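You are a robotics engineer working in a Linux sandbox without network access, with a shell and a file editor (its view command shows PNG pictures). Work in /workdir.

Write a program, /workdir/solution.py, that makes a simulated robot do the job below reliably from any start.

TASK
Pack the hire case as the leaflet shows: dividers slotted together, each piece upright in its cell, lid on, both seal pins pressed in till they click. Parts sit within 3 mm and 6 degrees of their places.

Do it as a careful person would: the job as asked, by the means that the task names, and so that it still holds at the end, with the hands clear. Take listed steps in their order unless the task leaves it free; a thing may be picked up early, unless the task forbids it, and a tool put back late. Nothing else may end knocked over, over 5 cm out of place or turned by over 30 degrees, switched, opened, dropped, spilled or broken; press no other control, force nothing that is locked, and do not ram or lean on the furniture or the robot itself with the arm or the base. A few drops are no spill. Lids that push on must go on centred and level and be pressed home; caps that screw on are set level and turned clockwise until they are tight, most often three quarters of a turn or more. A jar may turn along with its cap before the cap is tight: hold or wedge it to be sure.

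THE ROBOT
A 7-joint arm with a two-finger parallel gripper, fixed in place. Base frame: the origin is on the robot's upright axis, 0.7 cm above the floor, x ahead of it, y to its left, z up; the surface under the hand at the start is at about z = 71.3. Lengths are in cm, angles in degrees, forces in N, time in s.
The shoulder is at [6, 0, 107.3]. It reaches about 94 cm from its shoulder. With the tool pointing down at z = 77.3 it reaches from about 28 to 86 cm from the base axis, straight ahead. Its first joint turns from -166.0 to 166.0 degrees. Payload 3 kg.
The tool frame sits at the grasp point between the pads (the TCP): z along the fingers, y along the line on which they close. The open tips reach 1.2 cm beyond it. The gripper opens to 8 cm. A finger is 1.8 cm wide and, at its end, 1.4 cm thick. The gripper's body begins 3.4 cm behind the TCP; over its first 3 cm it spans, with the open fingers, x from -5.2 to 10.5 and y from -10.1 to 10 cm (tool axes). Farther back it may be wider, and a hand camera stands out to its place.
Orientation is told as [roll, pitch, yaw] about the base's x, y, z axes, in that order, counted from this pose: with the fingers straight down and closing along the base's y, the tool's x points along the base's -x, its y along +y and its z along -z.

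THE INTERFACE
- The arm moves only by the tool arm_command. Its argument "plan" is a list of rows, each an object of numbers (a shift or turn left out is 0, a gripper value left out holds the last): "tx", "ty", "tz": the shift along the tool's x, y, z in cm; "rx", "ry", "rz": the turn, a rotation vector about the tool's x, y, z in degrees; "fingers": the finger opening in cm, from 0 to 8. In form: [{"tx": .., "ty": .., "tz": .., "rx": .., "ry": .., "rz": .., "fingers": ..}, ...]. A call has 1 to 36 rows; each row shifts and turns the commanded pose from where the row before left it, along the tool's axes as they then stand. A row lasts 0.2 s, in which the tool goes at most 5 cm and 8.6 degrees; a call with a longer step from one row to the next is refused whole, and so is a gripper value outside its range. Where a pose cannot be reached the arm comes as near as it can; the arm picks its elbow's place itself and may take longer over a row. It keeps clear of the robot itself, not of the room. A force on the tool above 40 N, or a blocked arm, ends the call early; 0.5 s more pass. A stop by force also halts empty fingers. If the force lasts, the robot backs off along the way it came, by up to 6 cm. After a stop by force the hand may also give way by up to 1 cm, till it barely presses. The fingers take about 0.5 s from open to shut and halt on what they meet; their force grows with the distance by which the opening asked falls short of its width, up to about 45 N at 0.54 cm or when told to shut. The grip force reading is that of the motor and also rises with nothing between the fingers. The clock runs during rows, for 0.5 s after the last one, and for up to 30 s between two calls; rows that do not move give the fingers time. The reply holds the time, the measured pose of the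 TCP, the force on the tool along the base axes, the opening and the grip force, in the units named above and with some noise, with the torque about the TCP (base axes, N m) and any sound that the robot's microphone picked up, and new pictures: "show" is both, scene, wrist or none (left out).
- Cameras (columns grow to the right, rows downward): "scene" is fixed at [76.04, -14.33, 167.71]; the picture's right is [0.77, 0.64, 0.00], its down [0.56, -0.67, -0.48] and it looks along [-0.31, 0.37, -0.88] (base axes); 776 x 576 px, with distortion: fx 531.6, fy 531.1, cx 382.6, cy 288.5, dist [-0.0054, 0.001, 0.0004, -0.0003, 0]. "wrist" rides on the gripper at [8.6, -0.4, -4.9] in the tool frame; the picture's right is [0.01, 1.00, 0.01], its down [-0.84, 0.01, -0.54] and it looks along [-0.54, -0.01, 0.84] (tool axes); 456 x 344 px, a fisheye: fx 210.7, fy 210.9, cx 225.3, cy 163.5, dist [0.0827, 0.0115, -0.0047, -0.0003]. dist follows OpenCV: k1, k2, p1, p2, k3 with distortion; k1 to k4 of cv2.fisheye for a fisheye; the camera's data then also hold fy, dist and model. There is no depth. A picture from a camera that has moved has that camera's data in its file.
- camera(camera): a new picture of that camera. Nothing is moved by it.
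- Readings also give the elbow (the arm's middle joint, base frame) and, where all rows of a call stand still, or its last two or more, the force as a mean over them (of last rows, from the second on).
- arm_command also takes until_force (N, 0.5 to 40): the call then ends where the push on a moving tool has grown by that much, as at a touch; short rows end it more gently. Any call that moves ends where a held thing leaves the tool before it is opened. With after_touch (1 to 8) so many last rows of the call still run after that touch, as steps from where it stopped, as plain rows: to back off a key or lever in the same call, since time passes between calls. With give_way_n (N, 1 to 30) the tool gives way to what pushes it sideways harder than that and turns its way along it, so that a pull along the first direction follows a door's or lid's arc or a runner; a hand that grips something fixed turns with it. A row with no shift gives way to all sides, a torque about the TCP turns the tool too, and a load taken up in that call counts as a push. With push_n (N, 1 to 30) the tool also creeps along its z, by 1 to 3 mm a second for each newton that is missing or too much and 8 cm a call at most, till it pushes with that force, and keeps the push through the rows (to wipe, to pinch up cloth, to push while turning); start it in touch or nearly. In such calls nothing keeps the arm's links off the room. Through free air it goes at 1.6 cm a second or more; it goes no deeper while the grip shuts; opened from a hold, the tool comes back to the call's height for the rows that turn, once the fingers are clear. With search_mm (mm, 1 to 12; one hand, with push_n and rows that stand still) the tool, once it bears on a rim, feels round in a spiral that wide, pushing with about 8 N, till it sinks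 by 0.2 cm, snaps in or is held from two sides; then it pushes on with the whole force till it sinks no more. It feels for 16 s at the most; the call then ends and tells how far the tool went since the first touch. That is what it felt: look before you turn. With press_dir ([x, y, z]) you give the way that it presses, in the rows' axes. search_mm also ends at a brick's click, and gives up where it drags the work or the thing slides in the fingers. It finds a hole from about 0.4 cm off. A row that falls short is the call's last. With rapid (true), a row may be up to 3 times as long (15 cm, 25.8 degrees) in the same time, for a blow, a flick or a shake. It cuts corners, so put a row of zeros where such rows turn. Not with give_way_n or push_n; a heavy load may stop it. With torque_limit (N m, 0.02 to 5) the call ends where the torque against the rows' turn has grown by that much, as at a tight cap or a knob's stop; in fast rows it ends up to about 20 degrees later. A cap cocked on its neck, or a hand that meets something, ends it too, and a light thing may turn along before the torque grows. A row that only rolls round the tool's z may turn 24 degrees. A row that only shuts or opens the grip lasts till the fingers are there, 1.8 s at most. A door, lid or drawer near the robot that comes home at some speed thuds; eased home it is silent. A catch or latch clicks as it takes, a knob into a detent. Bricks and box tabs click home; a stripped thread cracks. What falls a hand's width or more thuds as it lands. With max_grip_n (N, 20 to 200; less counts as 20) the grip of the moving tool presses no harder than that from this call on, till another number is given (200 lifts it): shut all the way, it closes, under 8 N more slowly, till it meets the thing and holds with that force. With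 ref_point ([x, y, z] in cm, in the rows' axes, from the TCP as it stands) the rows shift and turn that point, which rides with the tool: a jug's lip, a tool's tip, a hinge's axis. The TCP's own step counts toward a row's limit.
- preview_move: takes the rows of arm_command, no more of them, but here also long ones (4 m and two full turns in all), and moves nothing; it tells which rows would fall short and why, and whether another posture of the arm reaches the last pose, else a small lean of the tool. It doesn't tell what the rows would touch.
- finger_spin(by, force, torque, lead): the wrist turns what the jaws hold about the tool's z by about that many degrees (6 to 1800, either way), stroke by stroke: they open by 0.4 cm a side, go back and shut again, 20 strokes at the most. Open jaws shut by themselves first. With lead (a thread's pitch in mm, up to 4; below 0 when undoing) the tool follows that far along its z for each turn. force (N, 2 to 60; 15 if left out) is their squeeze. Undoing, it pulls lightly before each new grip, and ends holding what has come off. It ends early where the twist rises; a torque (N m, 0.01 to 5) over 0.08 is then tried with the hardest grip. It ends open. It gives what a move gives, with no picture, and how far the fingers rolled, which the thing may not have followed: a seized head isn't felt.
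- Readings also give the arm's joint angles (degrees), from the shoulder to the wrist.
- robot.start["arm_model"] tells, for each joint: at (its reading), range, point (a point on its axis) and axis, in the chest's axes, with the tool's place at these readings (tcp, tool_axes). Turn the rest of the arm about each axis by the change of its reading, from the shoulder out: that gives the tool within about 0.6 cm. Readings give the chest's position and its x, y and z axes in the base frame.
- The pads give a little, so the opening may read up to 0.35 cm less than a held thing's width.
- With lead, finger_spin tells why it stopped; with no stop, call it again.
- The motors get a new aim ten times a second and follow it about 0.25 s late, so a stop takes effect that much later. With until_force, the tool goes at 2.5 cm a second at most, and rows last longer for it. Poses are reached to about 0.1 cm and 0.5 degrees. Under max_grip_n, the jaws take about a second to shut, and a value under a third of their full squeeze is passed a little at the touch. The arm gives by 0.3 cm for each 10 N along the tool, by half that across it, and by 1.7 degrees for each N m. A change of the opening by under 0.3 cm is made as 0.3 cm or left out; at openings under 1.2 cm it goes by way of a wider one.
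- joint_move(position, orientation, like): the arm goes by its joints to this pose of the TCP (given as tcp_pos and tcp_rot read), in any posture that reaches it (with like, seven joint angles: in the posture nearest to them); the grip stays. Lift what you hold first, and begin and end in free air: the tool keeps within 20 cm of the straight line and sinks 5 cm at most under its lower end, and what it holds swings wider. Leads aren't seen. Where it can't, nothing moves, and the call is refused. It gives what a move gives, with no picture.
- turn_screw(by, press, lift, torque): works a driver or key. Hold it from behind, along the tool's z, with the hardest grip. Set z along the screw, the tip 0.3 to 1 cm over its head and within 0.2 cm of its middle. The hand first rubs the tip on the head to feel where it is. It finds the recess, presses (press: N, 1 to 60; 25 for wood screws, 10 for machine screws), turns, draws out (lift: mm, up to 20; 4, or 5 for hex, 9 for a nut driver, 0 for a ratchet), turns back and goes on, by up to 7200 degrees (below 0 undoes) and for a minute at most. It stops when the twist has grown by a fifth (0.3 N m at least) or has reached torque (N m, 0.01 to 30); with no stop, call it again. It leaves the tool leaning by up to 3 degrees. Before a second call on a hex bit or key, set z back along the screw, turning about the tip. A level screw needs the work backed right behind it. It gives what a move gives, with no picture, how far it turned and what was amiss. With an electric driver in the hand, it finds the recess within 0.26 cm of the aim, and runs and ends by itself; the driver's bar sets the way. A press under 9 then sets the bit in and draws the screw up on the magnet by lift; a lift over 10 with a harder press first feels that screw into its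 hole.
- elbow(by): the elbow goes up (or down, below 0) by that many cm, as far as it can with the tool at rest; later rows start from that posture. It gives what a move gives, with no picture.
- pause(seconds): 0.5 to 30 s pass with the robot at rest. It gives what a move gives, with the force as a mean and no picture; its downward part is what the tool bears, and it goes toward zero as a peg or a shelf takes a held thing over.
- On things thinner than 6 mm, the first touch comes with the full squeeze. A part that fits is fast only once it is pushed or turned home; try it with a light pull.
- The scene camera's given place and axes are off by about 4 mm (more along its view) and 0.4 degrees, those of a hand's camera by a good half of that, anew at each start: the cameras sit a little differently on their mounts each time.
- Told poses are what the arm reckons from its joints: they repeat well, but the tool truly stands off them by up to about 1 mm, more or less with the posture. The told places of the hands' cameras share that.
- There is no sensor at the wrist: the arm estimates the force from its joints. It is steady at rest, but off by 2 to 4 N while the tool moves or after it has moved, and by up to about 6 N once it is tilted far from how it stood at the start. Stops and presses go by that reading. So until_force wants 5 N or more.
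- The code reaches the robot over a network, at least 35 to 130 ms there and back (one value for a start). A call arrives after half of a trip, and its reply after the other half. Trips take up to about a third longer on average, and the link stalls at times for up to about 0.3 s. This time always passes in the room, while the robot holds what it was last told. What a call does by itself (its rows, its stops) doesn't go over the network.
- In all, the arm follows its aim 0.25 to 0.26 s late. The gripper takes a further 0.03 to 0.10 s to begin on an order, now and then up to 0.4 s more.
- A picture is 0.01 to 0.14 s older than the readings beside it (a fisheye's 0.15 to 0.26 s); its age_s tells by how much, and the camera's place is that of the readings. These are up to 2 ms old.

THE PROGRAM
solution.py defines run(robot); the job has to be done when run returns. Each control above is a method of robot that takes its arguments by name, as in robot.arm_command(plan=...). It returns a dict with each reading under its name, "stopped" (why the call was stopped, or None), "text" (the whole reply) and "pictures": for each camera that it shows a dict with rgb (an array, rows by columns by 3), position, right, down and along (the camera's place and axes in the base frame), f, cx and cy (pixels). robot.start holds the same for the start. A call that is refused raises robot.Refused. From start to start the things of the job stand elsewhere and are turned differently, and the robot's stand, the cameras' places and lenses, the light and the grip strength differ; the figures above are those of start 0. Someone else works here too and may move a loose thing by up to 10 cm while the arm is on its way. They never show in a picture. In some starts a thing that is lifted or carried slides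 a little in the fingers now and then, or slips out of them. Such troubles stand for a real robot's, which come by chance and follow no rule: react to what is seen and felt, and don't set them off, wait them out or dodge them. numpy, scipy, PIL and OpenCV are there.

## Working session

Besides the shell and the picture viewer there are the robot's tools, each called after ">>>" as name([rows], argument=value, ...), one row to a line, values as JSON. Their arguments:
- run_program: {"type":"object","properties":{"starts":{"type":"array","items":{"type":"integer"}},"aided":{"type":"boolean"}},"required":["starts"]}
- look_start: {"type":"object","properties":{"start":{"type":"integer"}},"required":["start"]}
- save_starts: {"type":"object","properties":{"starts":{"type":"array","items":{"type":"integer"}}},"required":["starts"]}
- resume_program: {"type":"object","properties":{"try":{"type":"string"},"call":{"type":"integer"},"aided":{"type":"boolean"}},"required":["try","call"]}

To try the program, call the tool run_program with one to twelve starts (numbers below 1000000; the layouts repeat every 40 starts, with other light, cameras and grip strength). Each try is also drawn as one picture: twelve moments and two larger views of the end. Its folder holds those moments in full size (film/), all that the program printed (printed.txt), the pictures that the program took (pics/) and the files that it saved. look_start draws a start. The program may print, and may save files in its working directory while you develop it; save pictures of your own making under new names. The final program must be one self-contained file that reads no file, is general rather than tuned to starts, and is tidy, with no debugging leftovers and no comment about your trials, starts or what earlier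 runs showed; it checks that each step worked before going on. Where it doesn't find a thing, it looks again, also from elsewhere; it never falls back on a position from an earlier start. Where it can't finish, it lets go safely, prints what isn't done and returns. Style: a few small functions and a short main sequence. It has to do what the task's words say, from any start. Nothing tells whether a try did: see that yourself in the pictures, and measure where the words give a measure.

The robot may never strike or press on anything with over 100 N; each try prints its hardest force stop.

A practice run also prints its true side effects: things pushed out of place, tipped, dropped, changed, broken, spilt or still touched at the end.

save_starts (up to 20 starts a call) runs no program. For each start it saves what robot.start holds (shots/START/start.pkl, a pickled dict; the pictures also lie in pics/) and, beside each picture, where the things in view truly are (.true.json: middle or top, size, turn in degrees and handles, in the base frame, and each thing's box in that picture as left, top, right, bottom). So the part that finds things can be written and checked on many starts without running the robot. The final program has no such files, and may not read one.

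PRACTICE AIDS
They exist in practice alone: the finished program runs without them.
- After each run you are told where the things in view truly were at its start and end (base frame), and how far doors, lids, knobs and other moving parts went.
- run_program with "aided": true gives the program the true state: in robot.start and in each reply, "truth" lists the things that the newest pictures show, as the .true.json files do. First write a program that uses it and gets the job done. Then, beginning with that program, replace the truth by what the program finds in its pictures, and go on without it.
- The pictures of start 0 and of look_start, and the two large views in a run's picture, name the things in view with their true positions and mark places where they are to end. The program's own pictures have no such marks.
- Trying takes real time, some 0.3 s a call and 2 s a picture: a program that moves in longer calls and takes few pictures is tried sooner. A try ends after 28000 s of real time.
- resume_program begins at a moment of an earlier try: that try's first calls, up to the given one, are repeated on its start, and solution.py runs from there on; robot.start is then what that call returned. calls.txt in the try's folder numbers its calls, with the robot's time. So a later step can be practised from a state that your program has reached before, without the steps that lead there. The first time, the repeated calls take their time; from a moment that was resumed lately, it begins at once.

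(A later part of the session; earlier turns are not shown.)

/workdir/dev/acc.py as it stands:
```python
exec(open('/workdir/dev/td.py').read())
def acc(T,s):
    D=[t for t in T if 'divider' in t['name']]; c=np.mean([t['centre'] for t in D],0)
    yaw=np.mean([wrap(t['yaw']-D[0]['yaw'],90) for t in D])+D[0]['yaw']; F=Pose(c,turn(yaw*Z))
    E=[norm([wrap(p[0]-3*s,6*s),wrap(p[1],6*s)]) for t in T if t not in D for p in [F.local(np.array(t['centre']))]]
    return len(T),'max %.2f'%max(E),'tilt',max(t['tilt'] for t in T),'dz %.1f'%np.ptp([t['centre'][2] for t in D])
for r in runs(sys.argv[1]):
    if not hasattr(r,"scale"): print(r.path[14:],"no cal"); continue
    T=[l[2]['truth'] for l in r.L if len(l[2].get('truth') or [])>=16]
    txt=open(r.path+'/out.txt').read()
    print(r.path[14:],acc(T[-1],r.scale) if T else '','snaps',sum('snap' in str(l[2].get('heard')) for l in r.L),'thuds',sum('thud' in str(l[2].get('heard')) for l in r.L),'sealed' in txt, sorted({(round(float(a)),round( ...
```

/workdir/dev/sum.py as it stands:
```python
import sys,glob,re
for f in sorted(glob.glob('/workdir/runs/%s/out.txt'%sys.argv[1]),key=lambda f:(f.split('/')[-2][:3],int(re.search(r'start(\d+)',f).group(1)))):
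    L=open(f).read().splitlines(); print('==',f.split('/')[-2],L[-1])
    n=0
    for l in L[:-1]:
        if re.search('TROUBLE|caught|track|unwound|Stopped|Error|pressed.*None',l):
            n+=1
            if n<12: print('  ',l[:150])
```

>>> run_program(starts=[90,99,111,113,115,116,79,40,41,42,44,47], aided=true)

```text
start 90: the program ran to its end; ended at 1324 s after 553 calls; force stops 0; side effects: none; picture: runs/038_start90/film.png
truly, at the start (base frame, cm): long divider middle [20.4, 48.9, 74.0], turned 138.0 degrees; long divider middle [21.3, 50.5, 74.0], turned 138.0 degrees; short divider middle [14.1, 42.5, 74.0], turned 138.0 degrees; short divider middle [15.9, 44.5, 74.0], turned 138.0 degrees; short divider middle [17.7, 46.5, 74.0], turned 138.0 degrees; shot glass middle [66.5, 10.2, 75.1], turned 67.0 degrees; shot glass middle [62.5, 16.4, 75.1], turned 167.0 degrees; shot glass middle [83.8, 19.6, 75.1], turned -19.0 degrees; shot glass middle [60.3, 48.4, 74.8], turned -98.0 degrees; votive glass middle [52.8, 7.8, 75.0], turned -138.0 degrees; votive glass middle [65.8, 1.4, 75.0], turned 179.0 degrees; votive glass middle [73.2, 8.2, 75.0], turned -58.0 degrees; votive glass middle [68.3, 22.4, 75.0], turned 57.0 degrees; sauce pot middle [69.5, -2.5, 74.9], turned 162.0 degrees; sauce pot middle [81.8, 7.0, 74.7], turned -53.0 degrees; sauce pot middle [76.0, 33.3, 74.7], turned -26.0 degrees
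truly, at the end (base frame, cm): long divider middle [49.0, 34.2, 74.4], turned 138.0 degrees; long divider middle [53.1, 38.8, 74.4], turned 138.0 degrees; short divider middle [51.0, 36.6, 74.4], turned 48.0 degrees; short divider middle [46.4, 40.7, 74.4], turned 48.0 degrees; short divider middle [55.7, 32.4, 74.4], turned 48.0 degrees; shot glass middle [44.5, 34.0, 75.5], turned 100.0 degrees; shot glass middle [57.6, 39.1, 75.5], turned -175.0 degrees; shot glass middle [49.3, 29.7, 75.5], turned 15.0 degrees; shot glass middle [52.9, 43.3, 75.5], turned -96.0 degrees; votive glass middle [48.7, 38.7, 75.4], turned -107.0 degrees; votive glass middle [57.9, 30.3, 75.4], turned 167.0 degrees; votive glass middle [53.3, 34.5, 75.4], turned 5.0 degrees; votive glass middle [44.0, 42.7, 75.4], turned 91.0 degrees; sauce pot middle [48.1, 47.4, 75.3], turned -150.0 degrees; sauce pot middle [53.8, 25.6, 75.3], turned 41.0 degrees; sauce pot middle [39.9, 38.1, 75.3], turned 7.0 degrees
cpu 61 calls 554 pics 166

start 99: the program ran to its end; ended at 1584 s after 596 calls; force stops 0; side effects: none; picture: runs/038_start99/film.png
truly, at the start (base frame, cm): long divider middle [14.2, 45.0, 73.8], turned 140.0 degrees; long divider middle [15.9, 47.0, 73.8], turned 140.0 degrees; short divider middle [10.9, 37.3, 73.8], turned 140.0 degrees; short divider middle [10.0, 41.5, 73.8], turned 140.0 degrees; short divider middle [12.4, 42.9, 73.8], turned 140.0 degrees; shot glass middle [26.9, 24.2, 74.9], turned 70.0 degrees; shot glass middle [72.7, 30.6, 74.7], turned -57.0 degrees; shot glass middle [47.5, 14.1, 74.9], turned -163.0 degrees; shot glass middle [62.3, 21.0, 74.9], turned 172.0 degrees; votive glass middle [76.5, 4.9, 74.6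], turned 41.0 degrees; votive glass middle [39.7, 12.8, 74.8], turned -68.0 degrees; votive glass middle [65.8, 2.3, 74.8], turned -104.0 degrees; votive glass middle [60.0, 10.4, 74.8], turned -42.0 degrees; sauce pot middle [60.2, -3.5, 74.7], turned -153.0 degrees; sauce pot middle [72.8, 18.3, 74.7], turned -142.0 degrees; sauce pot middle [78.6, 12.4, 74.7], turned -68.0 degrees
truly, at the end (base frame, cm): long divider middle [48.0, 36.3, 74.2], turned 140.0 degrees; long divider middle [44.1, 31.6, 74.2], turned 140.0 degrees; short divider middle [46.0, 33.9, 74.2], turned 50.0 degrees; short divider middle [50.8, 30.0, 74.2], turned 50.0 degrees; short divider middle [41.3, 37.9, 74.2], turned 50.0 degrees; shot glass middle [52.3, 36.7, 75.3], turned 75.0 degrees; shot glass middle [39.7, 31.2, 75.3], turned -37.0 degrees; shot glass middle [47.7, 40.6, 75.3], turned -127.0 degrees; shot glass middle [44.5, 27.2, 75.3], turned -153.0 degrees; votive glass middle [53.2, 28.0, 75.2], turned -179.0 degrees; votive glass middle [48.4, 31.9, 75.2], turned -32.0 degrees; votive glass middle [38.9, 39.8, 75.2], turned -54.0 degrees; votive glass middle [43.7, 35.9, 75.2], turned -7.0 degrees; sauce pot middle [42.8, 44.5, 75.1], turned -108.0 degrees; sauce pot middle [57.1, 32.8, 75.1], turned -122.0 degrees; sauce pot middle [35.0, 35.0, 75.1], turned -33.0 degrees
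cpu 61 calls 597 pics 206

start 111: the program ran to its end; ended at 1251 s after 518 calls; force stops 0; side effects: none; picture: runs/038_start111/film.png
truly, at the start (base frame, cm): long divider middle [10.0, 60.1, 74.5], turned 138.0 degrees; long divider middle [11.8, 62.1, 74.5], turned 138.0 degrees; short divider middle [4.5, 54.1, 74.5], turned -42.0 degrees; short divider middle [5.3, 57.3, 74.5], turned 132.0 degrees; short divider middle [8.2, 58.1, 74.5], turned 138.0 degrees; shot glass middle [35.0, 31.6, 75.6], turned 158.0 degrees; shot glass middle [55.9, 31.6, 75.6], turned 107.0 degrees; shot glass middle [61.5, 8.5, 75.6], turned -24.0 degrees; shot glass middle [73.1, 27.7, 75.6], turned -110.0 degrees; votive glass middle [57.1, 50.9, 75.5], turned -113.0 degrees; votive glass middle [77.7, 31.4, 75.5], turned -174.0 degrees; votive glass middle [54.1, 13.9, 75.5], turned 141.0 degrees; votive glass middle [69.0, 38.7, 75.5], turned 28.0 degrees; sauce pot middle [39.6, 26.1, 75.4], turned 41.0 degrees; sauce pot middle [63.0, 29.7, 75.4], turned 85.0 degrees; sauce pot middle [55.8, 20.6, 75.4], turned -108.0 degrees
truly, at the end (base frame, cm): long divider middle [43.4, 50.2, 74.9], turned 138.0 degrees; long divider middle [39.3, 45.5, 74.9], turned 138.0 degrees; short divider middle [41.3, 47.8, 74.9], turned -132.0 degrees; short divider middle [45.9, 43.7, 74.9], turned 48.0 degrees; short divider middle [36.8, 52.0, 74.9], turned 48.0 degrees; shot glass middle [43.2, 54.5, 76.0], turned 161.0 degrees; shot glass middle [39.5, 41.0, 76.0], turned 80.0 degrees; shot glass middle [47.9, 50.3, 76.0], turned 9.0 degrees; shot glass middle [34.8, 45.4, 76.0], turned -77.0 degrees; votive glass middle [48.3, 41.6, 75.9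], turned -80.0 degrees; votive glass middle [39.0, 49.9, 75.9], turned -155.0 degrees; votive glass middle [43.7, 45.8, 75.9], turned 159.0 degrees; votive glass middle [34.4, 54.1, 75.9], turned 46.0 degrees; sauce pot middle [30.2, 49.4, 75.8], turned 44.0 degrees; sauce pot middle [38.6, 58.7, 75.8], turned 104.0 degrees; sauce pot middle [44.2, 36.9, 75.8], turned -75.0 degrees
cpu 49 calls 519 pics 151

start 113: the program ran to its end; ended at 1377 s after 554 calls; force stops 0; side effects: none; picture: runs/038_start113/film.png
truly, at the start (base frame, cm): long divider middle [9.6, 55.5, 75.2], turned 137.0 degrees; long divider middle [11.9, 58.2, 75.2], turned 138.0 degrees; short divider middle [3.8, 49.3, 75.2], turned 136.0 degrees; short divider middle [6.2, 51.9, 75.2], turned 137.0 degrees; short divider middle [7.9, 53.7, 75.2], turned 137.0 degrees; shot glass middle [45.8, 6.0, 76.0], turned -101.0 degrees; shot glass middle [46.8, 14.0, 76.3], turned -140.0 degrees; shot glass middle [47.6, 25.1, 76.3], turned 36.0 degrees; shot glass middle [69.5, 32.6, 76.1], turned 36.0 degrees; votive glass middle [35.1, 25.5, 76.2], turned -7.0 degrees; votive glass middle [55.0, 28.2, 76.2], turned -11.0 degrees; votive glass middle [41.0, 17.7, 76.2], turned -15.0 degrees; votive glass middle [64.9, 38.5, 75.6], turned 137.0 degrees; sauce pot middle [58.7, 3.5, 75.5], turned 12.0 degrees; sauce pot middle [62.9, 12.2, 75.9], turned 78.0 degrees; sauce pot middle [70.7, 15.8, 75.5], turned -9.0 degrees
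truly, at the end (base frame, cm): long divider middle [36.5, 41.4, 75.6], turned 137.0 degrees; long divider middle [40.5, 45.6, 75.6], turned 137.0 degrees; short divider middle [38.5, 43.6, 75.6], turned 47.0 degrees; short divider middle [34.3, 47.5, 75.6], turned 47.0 degrees; short divider middle [42.7, 39.6, 75.6], turned 47.0 degrees; shot glass middle [36.7, 37.3, 76.6], turned -66.0 degrees; shot glass middle [32.5, 41.3, 76.6], turned -109.0 degrees; shot glass middle [40.4, 49.7, 76.6], turned 53.0 degrees; shot glass middle [44.6, 45.7, 76.6], turned 52.0 degrees; votive glass middle [36.4, 45.5, 76.5], turned -5.0 degrees; votive glass middle [32.3, 49.3, 76.5], turned 6.0 degrees; votive glass middle [44.7, 37.6, 76.5], turned -27.0 degrees; votive glass middle [40.6, 41.5, 76.5], turned 139.0 degrees; sauce pot middle [36.2, 53.6, 76.4], turned 59.0 degrees; sauce pot middle [40.8, 33.3, 76.4], turned 81.0 degrees; sauce pot middle [28.3, 45.3, 76.4], turned 8.0 degrees
cpu 55 calls 555 pics 174

start 115: the program ran to its end; ended at 1543 s after 579 calls; force stops 0; side effects: none; picture: runs/038_start115/film.png
truly, at the start (base frame, cm): long divider middle [18.9, 46.0, 74.1], turned -52.0 degrees; long divider middle [21.0, 47.6, 74.1], turned 128.0 degrees; short divider middle [11.2, 41.8, 74.1], turned 123.0 degrees; short divider middle [15.3, 40.3, 74.1], turned 120.0 degrees; short divider middle [16.8, 44.3, 74.1], turned 128.0 degrees; shot glass middle [59.1, -16.4, 74.9], turned -168.0 degrees; shot glass middle [33.0, 10.6, 75.0], turned -164.0 degrees; shot glass middle [45.2, 8.6, 75.2], turned 34.0 degrees; shot glass middle [69.0, 1.4, 75.2], turned 33.0 degrees; votive glass middle [78.8, 8.0, 75.1],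 turned 77.0 degrees; votive glass middle [59.9, 7.4, 75.1], turned 170.0 degrees; votive glass middle [70.8, 13.4, 75.1], turned -115.0 degrees; votive glass middle [59.6, 37.2, 74.8], turned -162.0 degrees; sauce pot middle [84.0, 2.8, 74.7], turned -97.0 degrees; sauce pot middle [49.7, -1.4, 75.0], turned -34.0 degrees; sauce pot middle [64.4, -9.6, 75.0], turned -119.0 degrees
truly, at the end (base frame, cm): long divider middle [50.3, 30.6, 74.5], turned -52.0 degrees; long divider middle [45.4, 26.8, 74.5], turned 128.0 degrees; short divider middle [44.0, 33.5, 74.5], turned 38.0 degrees; short divider middle [51.7, 23.9, 74.5], turned 39.0 degrees; short divider middle [47.9, 28.6, 74.5], turned 39.0 degrees; shot glass middle [41.1, 27.1, 75.6], turned -55.0 degrees; shot glass middle [44.9, 22.4, 75.6], turned -111.0 degrees; shot glass middle [54.6, 30.2, 75.6], turned 59.0 degrees; shot glass middle [50.7, 34.9, 75.6], turned 72.0 degrees; votive glass middle [53.6, 21.4, 75.5], turned 71.0 degrees; votive glass middle [49.8, 26.3, 75.5], turned -166.0 degrees; votive glass middle [42.1, 35.9, 75.5], turned -91.0 degrees; votive glass middle [45.9, 31.1, 75.5], turned -154.0 degrees; sauce pot middle [48.8, 17.5, 75.4], turned 51.0 degrees; sauce pot middle [58.5, 25.3, 75.4], turned 5.0 degrees; sauce pot middle [37.2, 32.0, 75.4], turned -65.0 degrees
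cpu 97 calls 580 pics 211

start 116: the program ran to its end; ended at 1209 s after 499 calls; force stops 0; side effects: none; picture: runs/038_start116/film.png
truly, at the start (base frame, cm): long divider middle [25.5, 57.3, 74.5], turned 135.0 degrees; long divider middle [27.3, 59.1, 74.5], turned 136.0 degrees; short divider middle [17.8, 53.0, 74.5], turned 139.0 degrees; short divider middle [23.1, 51.4, 74.5], turned 133.0 degrees; short divider middle [23.6, 55.5, 74.5], turned 136.0 degrees; shot glass middle [56.8, 23.5, 75.6], turned -83.0 degrees; shot glass middle [82.1, 11.6, 75.0], turned -21.0 degrees; shot glass middle [72.1, 2.4, 75.0], turned 47.0 degrees; shot glass middle [78.1, 27.9, 75.6], turned -40.0 degrees; votive glass middle [74.4, 15.3, 75.5], turned -136.0 degrees; votive glass middle [75.7, 35.5, 75.5], turned -100.0 degrees; votive glass middle [46.7, 24.0, 75.5], turned 2.0 degrees; votive glass middle [88.0, 17.5, 74.9], turned -128.0 degrees; sauce pot middle [70.4, 10.2, 75.4], turned -140.0 degrees; sauce pot middle [70.3, 29.4, 75.4], turned 113.0 degrees; sauce pot middle [70.9, 22.3, 75.4], turned -103.0 degrees
truly, at the end (base frame, cm): long divider middle [57.3, 46.2, 74.9], turned 136.0 degrees; long divider middle [53.2, 42.0, 74.9], turned 136.0 degrees; short divider middle [51.1, 48.3, 74.9], turned 46.0 degrees; short divider middle [59.5, 40.0, 74.9], turned 46.0 degrees; short divider middle [55.3, 44.0, 74.9], turned 45.0 degrees; shot glass middle [61.5, 46.3, 75.9], turned -67.0 degrees; shot glass middle [48.9, 42.0, 75.9], turned 23.0 degrees; shot glass middle [57.3, 50.4, 75.9], turned 93.0 degrees; shot glass middle [53.2, 37.8, 75.9], turned 6.0 degrees; votive glass middle [57.4, 42.0,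 75.8], turned -135.0 degrees; votive glass middle [53.1, 46.2, 75.8], turned -84.0 degrees; votive glass middle [48.8, 50.3, 75.8], turned 24.0 degrees; votive glass middle [61.7, 38.0, 75.8], turned -67.0 degrees; sauce pot middle [57.5, 33.6, 75.7], turned -112.0 degrees; sauce pot middle [65.7, 42.2, 75.7], turned 129.0 degrees; sauce pot middle [53.0, 54.6, 75.7], turned -72.0 degrees
cpu 43 calls 500 pics 154

start 79: the program ran to its end; ended at 1387 s after 558 calls; force stops 0; side effects: none; picture: runs/038_start79/film.png
truly, at the start (base frame, cm): long divider middle [5.5, 55.8, 73.8], turned 141.0 degrees; long divider middle [7.1, 57.8, 73.8], turned 141.0 degrees; short divider middle [0.6, 49.8, 73.8], turned 141.0 degrees; short divider middle [2.2, 51.8, 73.8], turned 141.0 degrees; short divider middle [3.9, 53.8, 73.8], turned 141.0 degrees; shot glass middle [67.3, 6.2, 74.3], turned 66.0 degrees; shot glass middle [31.6, 21.4, 74.7], turned 118.0 degrees; shot glass middle [70.9, 36.9, 74.6], turned -40.0 degrees; shot glass middle [77.2, 31.4, 74.6], turned 154.0 degrees; votive glass middle [69.2, 19.6, 74.2], turned 19.0 degrees; votive glass middle [30.2, 34.2, 74.8], turned 126.0 degrees; votive glass middle [50.2, 14.8, 74.8], turned 77.0 degrees; votive glass middle [60.7, 44.1, 74.6], turned 4.0 degrees; sauce pot middle [59.8, 25.0, 74.7], turned -22.0 degrees; sauce pot middle [38.5, 15.5, 74.4], turned -125.0 degrees; sauce pot middle [61.9, 30.6, 74.7], turned 114.0 degrees
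truly, at the end (base frame, cm): long divider middle [38.4, 48.5, 74.2], turned 142.0 degrees; long divider middle [34.7, 43.8, 74.2], turned 142.0 degrees; short divider middle [36.6, 46.1, 74.2], turned 52.0 degrees; short divider middle [31.9, 49.8, 74.2], turned 52.0 degrees; short divider middle [41.1, 42.5, 74.2], turned 52.0 degrees; shot glass middle [35.2, 39.6, 75.3], turned -167.0 degrees; shot glass middle [37.9, 52.6, 75.3], turned -146.0 degrees; shot glass middle [42.6, 49.0, 75.3], turned -4.0 degrees; shot glass middle [30.6, 43.3, 75.3], turned -154.0 degrees; votive glass middle [29.6, 51.6, 75.2], turned 55.0 degrees; votive glass middle [43.5, 40.6, 75.2], turned 160.0 degrees; votive glass middle [34.2, 48.0, 75.2], turned 114.0 degrees; votive glass middle [38.8, 44.3, 75.2], turned 11.0 degrees; sauce pot middle [39.9, 35.9, 75.1], turned 0.0 degrees; sauce pot middle [26.0, 47.0, 75.1], turned -106.0 degrees; sauce pot middle [47.3, 45.3, 75.1], turned 135.0 degrees
cpu 56 calls 559 pics 171

start 40: the program ran to its end; ended at 1529 s after 577 calls; force stops 0; side effects: none; picture: runs/038_start40/film.png
truly, at the start (base frame, cm): long divider middle [15.4, 44.8, 73.8], turned 135.0 degrees; long divider middle [17.2, 46.6, 73.8], turned 135.0 degrees; short divider middle [10.0, 39.5, 73.8], turned 135.0 degrees; short divider middle [12.3, 39.4, 73.8], turned 135.0 degrees; short divider middle [13.6, 43.1, 73.8], turned 135.0 degrees; shot glass middle [24.2, 20.6, 74.5], turned -178.0 degrees; shot glass middle [32.1, 12.3, 74.5], turned 31.0 degrees; shot glass middle [72.3, 13.3, 74.8], turned 153.0 degrees; shot glass middle [62.0, 34.0, 74.5], turned 35.0 degrees; votive glass middle [58.7, -12.7,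 74.1], turned -154.0 degrees; votive glass middle [76.4, 5.2, 74.1], turned -153.0 degrees; votive glass middle [65.1, 25.0, 74.7], turned -31.0 degrees; votive glass middle [47.6, 8.6, 74.7], turned 37.0 degrees; sauce pot middle [51.0, -1.2, 74.6], turned 104.0 degrees; sauce pot middle [62.7, -6.5, 74.3], turned 108.0 degrees; sauce pot middle [59.1, 12.3, 74.6], turned 93.0 degrees
truly, at the end (base frame, cm): long divider middle [42.4, 29.6, 74.1], turned 135.0 degrees; long divider middle [46.4, 33.7, 74.1], turned 135.0 degrees; short divider middle [40.4, 35.7, 74.1], turned 45.0 degrees; short divider middle [48.5, 27.6, 74.1], turned 46.0 degrees; short divider middle [44.4, 31.6, 74.1], turned 45.0 degrees; shot glass middle [42.5, 25.5, 75.2], turned -161.0 degrees; shot glass middle [38.4, 29.5, 75.2], turned 46.0 degrees; shot glass middle [46.4, 37.8, 75.2], turned -176.0 degrees; shot glass middle [50.5, 33.7, 75.2], turned 25.0 degrees; votive glass middle [38.3, 37.7, 75.1], turned -94.0 degrees; votive glass middle [50.5, 25.5, 75.1], turned -122.0 degrees; votive glass middle [46.4, 29.6, 75.1], turned -15.0 degrees; votive glass middle [42.4, 33.7, 75.1], turned 68.0 degrees; sauce pot middle [42.3, 41.9, 75.0], turned 150.0 degrees; sauce pot middle [34.1, 33.6, 75.0], turned 155.0 degrees; sauce pot middle [54.6, 29.7, 75.0], turned 123.0 degrees
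cpu 64 calls 578 pics 198

start 41: the program ran to its end; ended at 1697 s after 669 calls; force stops 0; side effects: none; picture: runs/038_start41/film.png
truly, at the start (base frame, cm): long divider middle [16.4, 62.9, 75.3], turned 143.0 degrees; long divider middle [16.9, 66.2, 75.3], turned 139.0 degrees; short divider middle [11.0, 57.9, 75.3], turned 139.0 degrees; short divider middle [12.0, 60.5, 75.3], turned 139.0 degrees; short divider middle [13.6, 62.4, 75.3], turned 139.0 degrees; shot glass middle [63.7, 35.3, 76.3], turned -47.0 degrees; shot glass middle [65.4, 12.6, 75.8], turned -161.0 degrees; shot glass middle [76.7, 45.3, 75.8], turned 125.0 degrees; shot glass middle [57.8, 32.7, 76.3], turned 163.0 degrees; votive glass middle [52.4, 18.4, 76.0], turned 61.0 degrees; votive glass middle [46.0, 23.1, 75.9], turned -38.0 degrees; votive glass middle [84.5, 35.8, 75.7], turned 131.0 degrees; votive glass middle [64.1, 51.6, 76.2], turned -140.0 degrees; sauce pot middle [37.2, 34.4, 76.1], turned 40.0 degrees; sauce pot middle [70.8, 18.5, 75.6], turned -76.0 degrees; sauce pot middle [79.3, 29.9, 75.6], turned 146.0 degrees
truly, at the end (base frame, cm): long divider middle [42.8, 51.4, 75.6], turned 140.0 degrees; long divider middle [46.5, 55.8, 75.6], turned 140.0 degrees; short divider middle [49.0, 49.9, 75.6], turned 50.0 degrees; short divider middle [44.6, 53.6, 75.6], turned 50.0 degrees; short divider middle [40.3, 57.3, 75.6], turned 50.0 degrees; shot glass middle [38.7, 50.9, 76.7], turned -72.0 degrees; shot glass middle [46.3, 59.8, 76.7], turned -110.0 degrees; shot glass middle [43.2, 47.2, 76.7], turned 174.0 degrees; shot glass middle [50.7, 56.0, 76.7], turned -162.0 degrees; votive glass middle [42.5, 55.5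, 76.6], turned 95.0 degrees; votive glass middle [38.0, 59.2, 76.6], turned -33.0 degrees; votive glass middle [51.2, 47.9, 76.6], turned 48.0 degrees; votive glass middle [46.9, 51.6, 76.6], turned -164.0 degrees; sauce pot middle [41.7, 63.5, 76.5], turned 45.0 degrees; sauce pot middle [47.6, 43.4, 76.5], turned -57.0 degrees; sauce pot middle [34.3, 54.6, 76.5], turned -180.0 degrees
cpu 70 calls 670 pics 210

start 42: the program ran to its end; ended at 926 s after 350 calls; force stops 0; side effects: none; picture: runs/038_start42/film.png
truly, at the start (base frame, cm): long divider middle [17.8, 44.6, 74.3], turned 130.0 degrees; long divider middle [19.8, 46.3, 74.3], turned 130.0 degrees; short divider middle [13.6, 38.6, 74.3], turned 133.0 degrees; short divider middle [13.9, 41.3, 74.3], turned 130.0 degrees; short divider middle [15.8, 43.0, 74.3], turned 130.0 degrees; shot glass middle [44.8, 7.0, 75.3], turned -14.0 degrees; shot glass middle [59.5, 35.4, 75.0], turned -49.0 degrees; shot glass middle [67.1, 26.5, 75.0], turned -80.0 degrees; shot glass middle [69.3, 2.4, 75.3], turned 77.0 degrees; votive glass middle [45.6, -5.7, 75.0], turned -16.0 degrees; votive glass middle [61.6, 16.2, 75.2], turned -75.0 degrees; votive glass middle [37.6, 7.3, 75.2], turned -137.0 degrees; votive glass middle [76.3, -2.7, 74.7], turned 136.0 degrees; sauce pot middle [58.1, -16.2, 74.6], turned 156.0 degrees; sauce pot middle [61.0, 0.0, 75.1], turned 82.0 degrees; sauce pot middle [80.1, 10.8, 74.9], turned -31.0 degrees
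truly, at the end (base frame, cm): long divider middle [47.2, 32.5, 76.9], turned 130.0 degrees; long divider middle [19.8, 46.3, 74.3], turned 130.0 degrees; short divider middle [13.6, 38.6, 74.3], turned 133.0 degrees; short divider middle [13.9, 41.3, 74.3], turned 130.0 degrees; short divider middle [15.8, 43.0, 74.3], turned 130.0 degrees; shot glass middle [44.8, 7.0, 75.3], turned -14.0 degrees; shot glass middle [59.5, 35.5, 75.0], turned -49.0 degrees; shot glass middle [67.1, 26.6, 75.0], turned -80.0 degrees; shot glass middle [69.3, 2.4, 75.3], turned 77.0 degrees; votive glass middle [45.6, -5.7, 75.0], turned -17.0 degrees; votive glass middle [61.6, 16.2, 75.2], turned -75.0 degrees; votive glass middle [37.6, 7.3, 75.2], turned -137.0 degrees; votive glass middle [76.3, -2.7, 74.7], turned 136.0 degrees; sauce pot middle [58.1, -16.2, 74.6], turned 156.0 degrees; sauce pot middle [61.0, 0.0, 75.1], turned 82.0 degrees; sauce pot middle [80.1, 10.9, 74.9], turned -31.0 degrees
cpu 28 calls 351 pics 118

start 44: the program ran to its end; ended at 1323 s after 540 calls; force stops 0; side effects: none; picture: runs/038_start44/film.png
truly, at the start (base frame, cm): long divider middle [16.2, 61.5, 74.4], turned 137.0 degrees; long divider middle [18.8, 63.7, 74.4], turned 136.0 degrees; short divider middle [11.8, 56.4, 74.4], turned 136.0 degrees; short divider middle [13.5, 58.2, 74.4], turned 136.0 degrees; short divider middle [15.4, 58.9, 74.4], turned 136.0 degrees; shot glass middle [57.9, 13.0, 75.4], turned 19.0 degrees; shot glass middle [62.8, 6.5, 74.9], turned 54.0 degrees; shot glass middle [68.1, 31.6, 75.4], turned -29.0 degrees; shot glass middle [55.0, 61.0, 74.9], turned 2.0 degrees; votive glass middle [45.6, 23.6, 75.3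], turned 108.0 degrees; votive glass middle [58.4, 26.9, 75.3], turned 11.0 degrees; votive glass middle [80.1, 36.8, 75.1], turned -59.0 degrees; votive glass middle [77.3, 21.0, 74.8], turned -164.0 degrees; sauce pot middle [51.6, 18.6, 75.3], turned 84.0 degrees; sauce pot middle [43.2, 32.4, 75.3], turned -112.0 degrees; sauce pot middle [63.8, 38.1, 75.3], turned -45.0 degrees
truly, at the end (base frame, cm): long divider middle [44.0, 47.1, 74.8], turned 136.0 degrees; long divider middle [48.0, 51.3, 74.8], turned 136.0 degrees; short divider middle [46.0, 49.3, 74.8], turned 46.0 degrees; short divider middle [41.9, 53.3, 74.8], turned 46.0 degrees; short divider middle [50.2, 45.2, 74.8], turned 46.0 degrees; shot glass middle [39.9, 47.0, 75.8], turned 35.0 degrees; shot glass middle [44.0, 42.9, 75.8], turned 100.0 degrees; shot glass middle [48.0, 55.4, 75.8], turned -13.0 degrees; shot glass middle [52.1, 51.3, 75.8], turned 3.0 degrees; votive glass middle [48.1, 47.2, 75.7], turned 109.0 degrees; votive glass middle [43.9, 51.3, 75.7], turned 27.0 degrees; votive glass middle [52.3, 43.2, 75.7], turned -117.0 degrees; votive glass middle [39.7, 55.3, 75.7], turned -134.0 degrees; sauce pot middle [35.7, 51.1, 75.6], turned 114.0 degrees; sauce pot middle [56.4, 47.4, 75.6], turned -111.0 degrees; sauce pot middle [48.3, 38.9, 75.6], turned -60.0 degrees
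cpu 56 calls 541 pics 178

start 47: the program ran to its end; ended at 1358 s after 557 calls; force stops 0; side effects: none; picture: runs/038_start47/film.png
truly, at the start (base frame, cm): long divider middle [21.1, 47.0, 73.7], turned 131.0 degrees; long divider middle [24.5, 47.5, 73.7], turned 138.0 degrees; short divider middle [14.5, 42.6, 73.7], turned 131.0 degrees; short divider middle [17.2, 43.6, 73.7], turned 131.0 degrees; short divider middle [17.8, 46.3, 73.7], turned 135.0 degrees; shot glass middle [58.9, -9.1, 74.8], turned 27.0 degrees; shot glass middle [39.0, 14.4, 74.8], turned -95.0 degrees; shot glass middle [63.7, 17.3, 74.8], turned -55.0 degrees; shot glass middle [73.6, 27.5, 74.5], turned -119.0 degrees; votive glass middle [69.5, 4.0, 74.7], turned -163.0 degrees; votive glass middle [82.8, 9.4, 74.7], turned -173.0 degrees; votive glass middle [50.1, 5.1, 74.7], turned -59.0 degrees; votive glass middle [76.9, 5.5, 74.7], turned -146.0 degrees; sauce pot middle [59.0, 6.7, 74.6], turned 38.0 degrees; sauce pot middle [71.3, -5.6, 74.3], turned 39.0 degrees; sauce pot middle [73.5, 16.2, 74.6], turned -69.0 degrees
truly, at the end (base frame, cm): long divider middle [52.7, 33.6, 74.1], turned 132.0 degrees; long divider middle [48.2, 29.6, 74.1], turned 132.0 degrees; short divider middle [50.4, 31.6, 74.1], turned 42.0 degrees; short divider middle [46.4, 36.2, 74.1], turned 42.0 degrees; short divider middle [54.5, 27.1, 74.1], turned 41.0 degrees; shot glass middle [53.0, 37.9, 75.2], turned 84.0 degrees; shot glass middle [57.0, 33.5, 75.2], turned -83.0 degrees; shot glass middle [47.9, 25.2, 75.2], turned -28.0 degrees; shot glass middle [43.9, 29.8, 75.2], turned -93.0 degrees; votive glass middle [44.3, 38.3, 75.1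], turned -121.0 degrees; votive glass middle [56.4, 24.8, 75.1], turned -131.0 degrees; votive glass middle [52.4, 29.3, 75.1], turned -17.0 degrees; votive glass middle [48.5, 33.8, 75.1], turned -105.0 degrees; sauce pot middle [39.8, 34.2, 75.0], turned 79.0 degrees; sauce pot middle [51.9, 20.7, 75.0], turned 154.0 degrees; sauce pot middle [48.8, 42.4, 75.0], turned -42.0 degrees
cpu 51 calls 558 pics 157
```

```bash
cd /workdir; python3 dev/sum.py '038*'; python3 dev/acc.py '038*'; cut -c1-170 runs/038_start42/out.txt | head -60
```

```text
== 038_start40 cpu 64 calls 578 pics 198
   [107]   track [0.14 0.03 0.  ] -0.1 0.88
   [136]   track [ 0.18 -0.03  0.  ] 0.24 0.84
   [238]   track [ 0.06 -0.16  0.  ] -0.43 0.97
   [439]   track [-0.05  0.01  0.  ] -0.01 0.59
   [456]   track [0.2  0.08 0.  ] 0.69 0.83
   [544]   unwound [30.6, -22.6, 11.7, 142.2, 5.0, 59.7, -4.2]
== 038_start41 cpu 70 calls 670 pics 210
   [138] TROUBLE a part is caught
   [189]   track [-0.01 -0.18  0.  ] -0.03 0.98
   [218]   track [-0.01 -0.21  0.  ] 0.37 0.95
   [247]   track [ 0.05 -0.2   0.  ] -0.43 0.91
   [271]   track [-0.14  0.07  0.  ] 0.31 0.99
   [411]   track [-0.13 -0.03  0.  ] 0.01 0.79
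   [456]   track [-0.05  0.12  0.  ] -0.01 0.93
   [515]   track [-0.03 -0.13  0.  ] 0.11 0.81
   [517]   track [0.02 0.15 0.  ] -0.21 0.89
== 038_start42 cpu 28 calls 351 pics 118
   [64]   pressed [-0.   -0.27 -3.2 ] None
   [71]   pressed [ 0.04 -0.23 -3.21] None
   [78]   pressed [ 0.   -0.19 -3.2 ] None
   [85]   pressed [ 0.06 -0.13 -3.18] None
   [86] TROUBLE the divider doesn't go home
   [93]   pressed [ 0.01 -0.2  -3.21] None
   [100]   pressed [ 0.01 -0.12 -3.22] None
   [107]   pressed [ 0.04 -0.17 -3.19] None
   [114]   pressed [ 0.02 -0.09 -3.21] None
   [115] TROUBLE the divider doesn't go home
   [122]   pressed [ 0.01 -0.13 -3.23] None
== 038_start44 cpu 56 calls 541 pics 178
   [134]   track [ 0.01 -0.23  0.  ] -0.1 0.99
   [178]   track [-0.05 -0.15  0.  ] 0.79 1.0
   [207]   track [ 0.02 -0.2   0.  ] 0.01 0.97
== 038_start47 cpu 51 calls 558 pics 157
   [86]   track [0.21 0.01 0.  ] 0.45 0.81
   [173]   track [-0.01 -0.12  0.  ] 0.52 0.96
   [194]   track [-0.05  0.11  0.  ] 0.17 0.92
   [253]   track [0.07 0.1  0.  ] -0.05 0.93
   [264]   track [0.06 0.14 0.  ] -0.14 0.93
   [281]   track [-0.06 -0.18  0.  ] 0.08 0.92
   [298]   track [-0.13  0.01  0.  ] 0.11 0.76
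   [309]   track [0.07 0.11 0.  ] -0.12 0.8
   [323]   track [-0.07 -0.16  0.  ] 0.1 0.83
   [337]   track [0.11 0.14 0.  ] -0.02 0.94
   [379]   track [-0.11  0.03  0.  ] 0.12 0.55
== 038_start79 cpu 56 calls 559 pics 171
   [246]   track [0.16 0.04 0.  ] 0.27 1.0
   [269] TROUBLE the shot glass doesn't go into its cell
   [321]   track [0.15 0.24 0.  ] 0.11 0.95
== 038_start90 cpu 61 calls 554 pics 166
   [88]   track [0.14 0.03 0.  ] -0.0 0.84
   [204]   track [ 0.   -0.14  0.  ] -0.38 0.94
   [438]   track [0.02 0.07 0.  ] -0.21 0.55
== 038_start99 cpu 61 calls 597 pics 206
   [151]   track [0.13 0.05 0.  ] -0.03 0.89
   [180]   track [0.12 0.03 0.  ] 0.24 0.84
   [490]   track [ 0.35 -0.3   0.  ] -0.2 0.63
   [501]   track [-0.02  0.08  0.  ] -0.01 0.6
== 038_start111 cpu 49 calls 519 pics 151
   [144]   track [-0.02 -0.15  0.  ] 0.22 1.0
   [393]   track [-0.    0.03  0.  ] -0.05 0.58
   [493]   unwound [43.4, -22.9, 12.7, 141.3, 5.5, 61.3, -4.4]
== 038_start113 cpu 55 calls 555 pics 174
   [115]   track [-0.05 -0.11  0.  ] -0.1 0.97
   [144]   track [-0.02 -0.17  0.  ] 0.23 0.93
   [173]   track [ 0.01 -0.13  0.  ] -0.36 0.89
   [339] TROUBLE the fingers missed
   [420]   track [-0.05  0.01  0.  ] 0.0 0.54
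   [422]   track again [-0.02  0.02  0.  ] -0.05 0.87
   [461]   track [-0.04  0.04  0.  ] -0.02 0.55
== 038_start115 cpu 97 calls 580 pics 211
   [60]   track [0.14 0.05 0.  ] -0.03 0.9
   [92]   track [0.18 0.03 0.  ] 0.19 0.86
   [121]   track [ 0.03 -0.15  0.  ] -0.04 0.97
   [150]   track [-0.01 -0.13  0.  ] 0.1 1.0
   [333]   unwound [27.8, -22.5, 9.4, 141.9, 3.8, 60.2, -2.9]
   [406] TROUBLE the fingers missed
   [410]   track [ 0.03 -0.08  0.  ] -0.05 0.58
   [423] TROUBLE no sauce pot is to be seen
   [438] TROUBLE no sauce pot is to be seen
   [453] TROUBLE no sauce pot is to be seen
   [512]   unwound [27.9, -22.6, 9.2, 142.0, 4.1, 60.1, -3.2]
== 038_start116 cpu 43 calls 500 pics 154
   [78]   caught [-0.39  0.08  4.68]
   [79]   caught [0.09 0.03 4.36]
   [80]   caught [0.11 0.05 3.9 ]
   [81]   caught [0.12 0.07 3.67]
   [114]   track [ 0.46 -0.01  0.  ] 0.41 0.77
   [143]   track [-0.03 -0.13  0.  ] 0.61 0.96
   [201]   track [ 0.01 -0.12  0.  ] -0.41 0.93
   [239]   track [-0.15 -0.01  0.  ] -0.06 0.83
   [253]   track [ 0.16 -0.01  0.  ] 0.02 0.98
   [396]   track [-0.05 -0.01  0.  ] -0.09 0.55
   [421]   track [-0.04  0.02  0.  ] -0.06 0.54
038_start40 (16, 'max 0.13', 'tilt', 0, 'dz 0.0') snaps 2 thuds 0 True [(7, -14)]
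038_start41 (16, 'max 0.21', 'tilt', 0, 'dz 0.0') snaps 2 thuds 0 True [(-29, -22), (13, -20)]
038_start42 (16, 'max 3.36', 'tilt', 11, 'dz 2.6') snaps 0 thuds 0 False [(-20, -23), (1, -19)]
038_start44 (16, 'max 0.14', 'tilt', 0, 'dz 0.0') snaps 2 thuds 0 True [(5, 19), (11, -24)]
038_start47 (16, 'max 0.17', 'tilt', 0, 'dz 0.0') snaps 2 thuds 0 True [(-19, -24), (-14, -13)]
038_start79 (16, 'max 0.15', 'tilt', 0, 'dz 0.0') snaps 2 thuds 0 True [(-13, -18), (5, -19)]
038_start90 (16, 'max 0.19', 'tilt', 0, 'dz 0.0') snaps 2 thuds 0 True [(-7, -21), (10, -19)]
038_start99 (16, 'max 0.16', 'tilt', 0, 'dz 0.0') snaps 2 thuds 0 True [(6, 15), (23, -22)]
038_start111 (16, 'max 0.14', 'tilt', 0, 'dz 0.0') snaps 2 thuds 0 True [(-12, -21), (-8, -24)]
038_start113 (16, 'max 0.17', 'tilt', 0, 'dz 0.0') snaps 2 thuds 0 True [(-9, -14), (-5, -25)]
038_start115 (16, 'max 0.16', 'tilt', 0, 'dz 0.0') snaps 2 thuds 0 True [(-14, -18), (20, -11)]
038_start116 (16, 'max 0.14', 'tilt', 1, 'dz 0.0') snaps 0 thuds 0 False [(-8, -20), (-3, -14)]
[9] case [46.03 29.08 72.44] 0.9907324768858848 0.884375 [ 0.09  0.07  0.03 -0.03 -0.04  0.02]
[19] cups [('vo', 26.4, -22.0, 11, 0.74), ('vo', 19.9, 3.6, 0, 0.73), ('vo', 11.3, -20.4, 0, 0.7), ('vo', 43.6, 2.7, 0, 0.43), ('sa', 24.5, -9.0, 0, 0.88), ('sa', 31.9, -
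[22] pin [  1.06 -19.47   1.17] 112 91 0.95
[24] pin [-19.89 -23.14   0.48] 131 86 0.82
[27] floor -0.07562393128807798 [0.2, 3.3, 0.5]
[28] case [46.02 29.08 72.36] 0.9888426903762664 0.8904469763365469 [ 0.04 -0.03  0.15 -0.15  0.08 -0.02] mat [21.84 -4.48  0.  ] leaflet [ 1.03 20.12 -0.52]
[35]   stray score 0.69
[38]   fallen 17.4 [-30.29 -17.21   2.16] 96 False
[38] store [-32.85   3.89   0.  ] [(23.4, -29.1, -9.1, 0.0), (23.4, -27.9, -11.7, 0.0), (17.4, -26.7, -18.7, 0.0)] 3
[41] divider 23.4 grasp [7.52 0.   3.21] 1.0 relook [-0.    0.04  0.  ] 0.91
[56]   down [ 0.16 -0.04  0.37] [-0.    0.5   0.05] 0.28
[60]   seen [ 0.52 -0.05  1.65] [-0.   11.29 -0.06] 0.78
[64]   pressed [-0.   -0.27 -3.2 ] None
[67]   seen [ 0.46 -0.05  1.67] [-0.   11.22 -0.02] 0.79
[71]   pressed [ 0.04 -0.23 -3.21] None
[74]   seen [ 0.46 -0.04  1.67] [-0.   11.21 -0.05] 0.77
[78]   pressed [ 0.   -0.19 -3.2 ] None
[81]   seen [ 0.43 -0.05  1.68] [-0.01 11.22 -0.09] 0.77
[85]   pressed [ 0.06 -0.13 -3.18] None
[86] TROUBLE the divider doesn't go home
[89]   seen [ 0.51 -0.05  1.65] [-0.   11.2  -0.07] 0.77
[93]   pressed [ 0.01 -0.2  -3.21] None
[96]   seen [ 0.49 -0.04  1.66] [ 0.   11.21 -0.13] 0.78
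[100]   pressed [ 0.01 -0.12 -3.22] None
[103]   seen [ 0.49 -0.23  1.64] [-0.   11.12 -0.16] 0.83
[107]   pressed [ 0.04 -0.17 -3.19] None
[110]   seen [ 0.47 -0.05  1.69] [-0.   11.18 -0.09] 0.78
[114]   pressed [ 0.02 -0.09 -3.21] None
[115] TROUBLE the divider doesn't go home
[118]   seen [ 0.52 -0.04  1.64] [-0.   11.28 -0.09] 0.77
[122]   pressed [ 0.01 -0.13 -3.23] None
[125]   seen [ 0.48 -0.05  1.68] [-0.01 11.2  -0.12] 0.77
[129]   pressed [-0.02 -0.05 -3.21] None
[132]   seen [ 0.49 -0.04  1.65] [ 0.   11.2  -0.12] 0.78
[136]   pressed [-0.03 -0.12 -3.2 ] None
[139]   seen [ 0.51 -0.04  1.65] [-0.   11.25 -0.08] 0.78
[143]   pressed [ 0.   -0.15 -3.19] None
[144] TROUBLE the divider doesn't go home
[147]   seen [ 0.4  -0.05  1.76] [-0.01 11.18 -0.12] 0.77
[151]   pressed [ 0.03 -0.11 -3.19] None
[154]   seen [ 0.46 -0.04  1.73] [-0.   11.19 -0.11] 0.79
[158]   pressed [ 0.01 -0.15 -3.2 ] None
[161]   seen [ 0.49 -0.04  1.67] [ 0.   11.13 -0.14] 0.79
[165]   pressed [-0.04 -0.16 -3.22] None
[168]   seen [ 0.47 -0.04  1.65] [-0.01 11.21 -0.15] 0.75
[172]   pressed [ 0.04 -0.14 -3.21] None
[173] TROUBLE the divider doesn't go home
[176]   seen [ 0.43 -0.04  1.7 ] [-0.01 11.14 -0.15] 0.8
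[180]   pressed [ 0.05 -0.11 -3.21] None
[183]   seen [ 0.46 -0.25  1.62] [-0.01 11.   -0.24] 0.81
[187]   pressed [-0.05 -0.15 -3.21] None
[190]   seen [0.44 0.   1.71] [ 0.   11.19 -0.28] 0.76
[194]   pressed [-0.03 -0.17 -3.2 ] None
[197]   seen [0.45 0.   1.72] [-0.01 11.23 -0.23] 0.78
[201]   pressed [-0.02 -0.13 -3.22] None
[202] TROUBLE the divider doesn't go home
[205]   seen [0.46 0.01 1.67] [-0.02 11.14 -0.29] 0.82
[209]   pressed [ 0.01 -0.06 -3.2 ] None
[212]   seen [0.48 0.01 1.69] [-0.01 11.21 -0.24] 0.8
[216]   pressed [ 0.01 -0.15 -3.21] None
```

```bash
cd /workdir; tail -22 runs/038_start116/out.txt | cut -c1-200; echo; sed -n '/^\[39[0-9]\]/,/^\[48[0-9]\]/p' runs/038_start115/out.txt | cut -c1-200
```

```text
[441]   down [ 0.03 -0.03  1.47] [-0.2  -0.41 -0.  ] 1.31
[445]   down [-0.06 -0.07  1.46] [-0.1  -0.21 -0.01] 1.31
[449]   down [-0.13 -0.05  1.45] [-0.1  -0.21 -0.01] 1.31
[453]   down [ 0.01 -0.13  1.48] [-0.   -0.41 -0.01] 1.31
[457]   down [0.06 0.08 1.48] [-0.1  -0.21 -0.01] 1.31
[458] TROUBLE the lid doesn't go on
[461]   down [-0.09  0.1   2.57] [0.04 0.5  0.22] 1.31
[466]   lid on [-0.11 -0.08 -0.55] [-1.19 -0.79  0.35] 0.32
[470] lid [-28.17   2.33  -0.41] -1 4.2 0.45
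[472] TROUBLE the lid has moved
[475]   lid on [-0.04 -0.13 -0.61] [-4.09  0.03  0.2 ] 0.36
[479] lid [-28.27   2.29  -0.19] -2 2.8 0.39
[479] TROUBLE the lid isn't to be seen
[482]   lid on [ 0.03 -0.04 -0.54] [-2.04  0.21  0.16] 0.34
[486] lid [-28.25   2.3   -0.23] -2 3.0 0.39
[486] TROUBLE the lid isn't to be seen
[489]   lid on [ 0.   -0.04 -0.56] [-1.14  0.12  0.09] 0.3
[493] lid [-28.29   2.29  -0.18] -2 2.9 0.38
[493] TROUBLE the lid isn't to be seen
[496]   lid on [ 0.13  0.02 -0.43] [ 0.36  0.59 -0.1 ] 0.33
[496] Stopped because the lid isn't to be seen. Not done: lid, seal pins.
cpu 43 calls 500 pics 154

[390]   drawn in [-2.03 -0.94  0.6 ]
[398]   down [ 0.    0.06 -0.  ] [ 0.1  -0.17  0.04] 4.51
[401]   seen [-0.03  0.01] 0.97 0.96
[403] sauce pot [42.22 12.09 -0.33] 12 grasp [ 78. -18.   5.  -7.] 2.6 relook [ 0.04 -0.05] 0.69
[406] TROUBLE the fingers missed
[410]   track [ 0.03 -0.08  0.  ] -0.05 0.58
[410]   seen [ 0.56 -0.24] 0.29 0.36
[417] cups []
[420] pin [-14.44 -17.94   1.03] -19 90 1.0
[423] pin [ 19.48 -10.72   1.03] 7 90 0.95
[423] TROUBLE no sauce pot is to be seen
[425]   seen [-0.01 -0.58] 0.33 0.35
[432] cups []
[435] pin [-14.44 -17.9    1.03] -19 90 0.98
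[438] pin [ 19.47 -10.65   1.03] 7 90 0.95
[438] TROUBLE no sauce pot is to be seen
[440]   seen [-0.02 -0.05] 0.28 0.44
[447] cups []
[450] pin [-14.42 -17.91   1.03] -19 90 0.99
[453] pin [ 19.49 -10.67   1.03] 7 90 0.9
[453] TROUBLE no sauce pot is to be seen
[455]   seen [-0.04  0.45] 0.27 0.34
[462] cups [('sa', 49.8, 17.8, 0, 0.5)]
[465] pin [-14.42 -17.88   1.03] -19 90 0.99
[468] pin [ 19.48 -10.65   1.03] 7 90 0.93
[470] sauce pot [49.76 17.75 -0.6 ] 0 grasp [ 86. 134. -34. -33.] 2.6 relook [-0.07 -0.19] 1.0
[480]   down [ 0.02 -0.07  0.32] [-0.14 -0.14  0.09] 4.51
```

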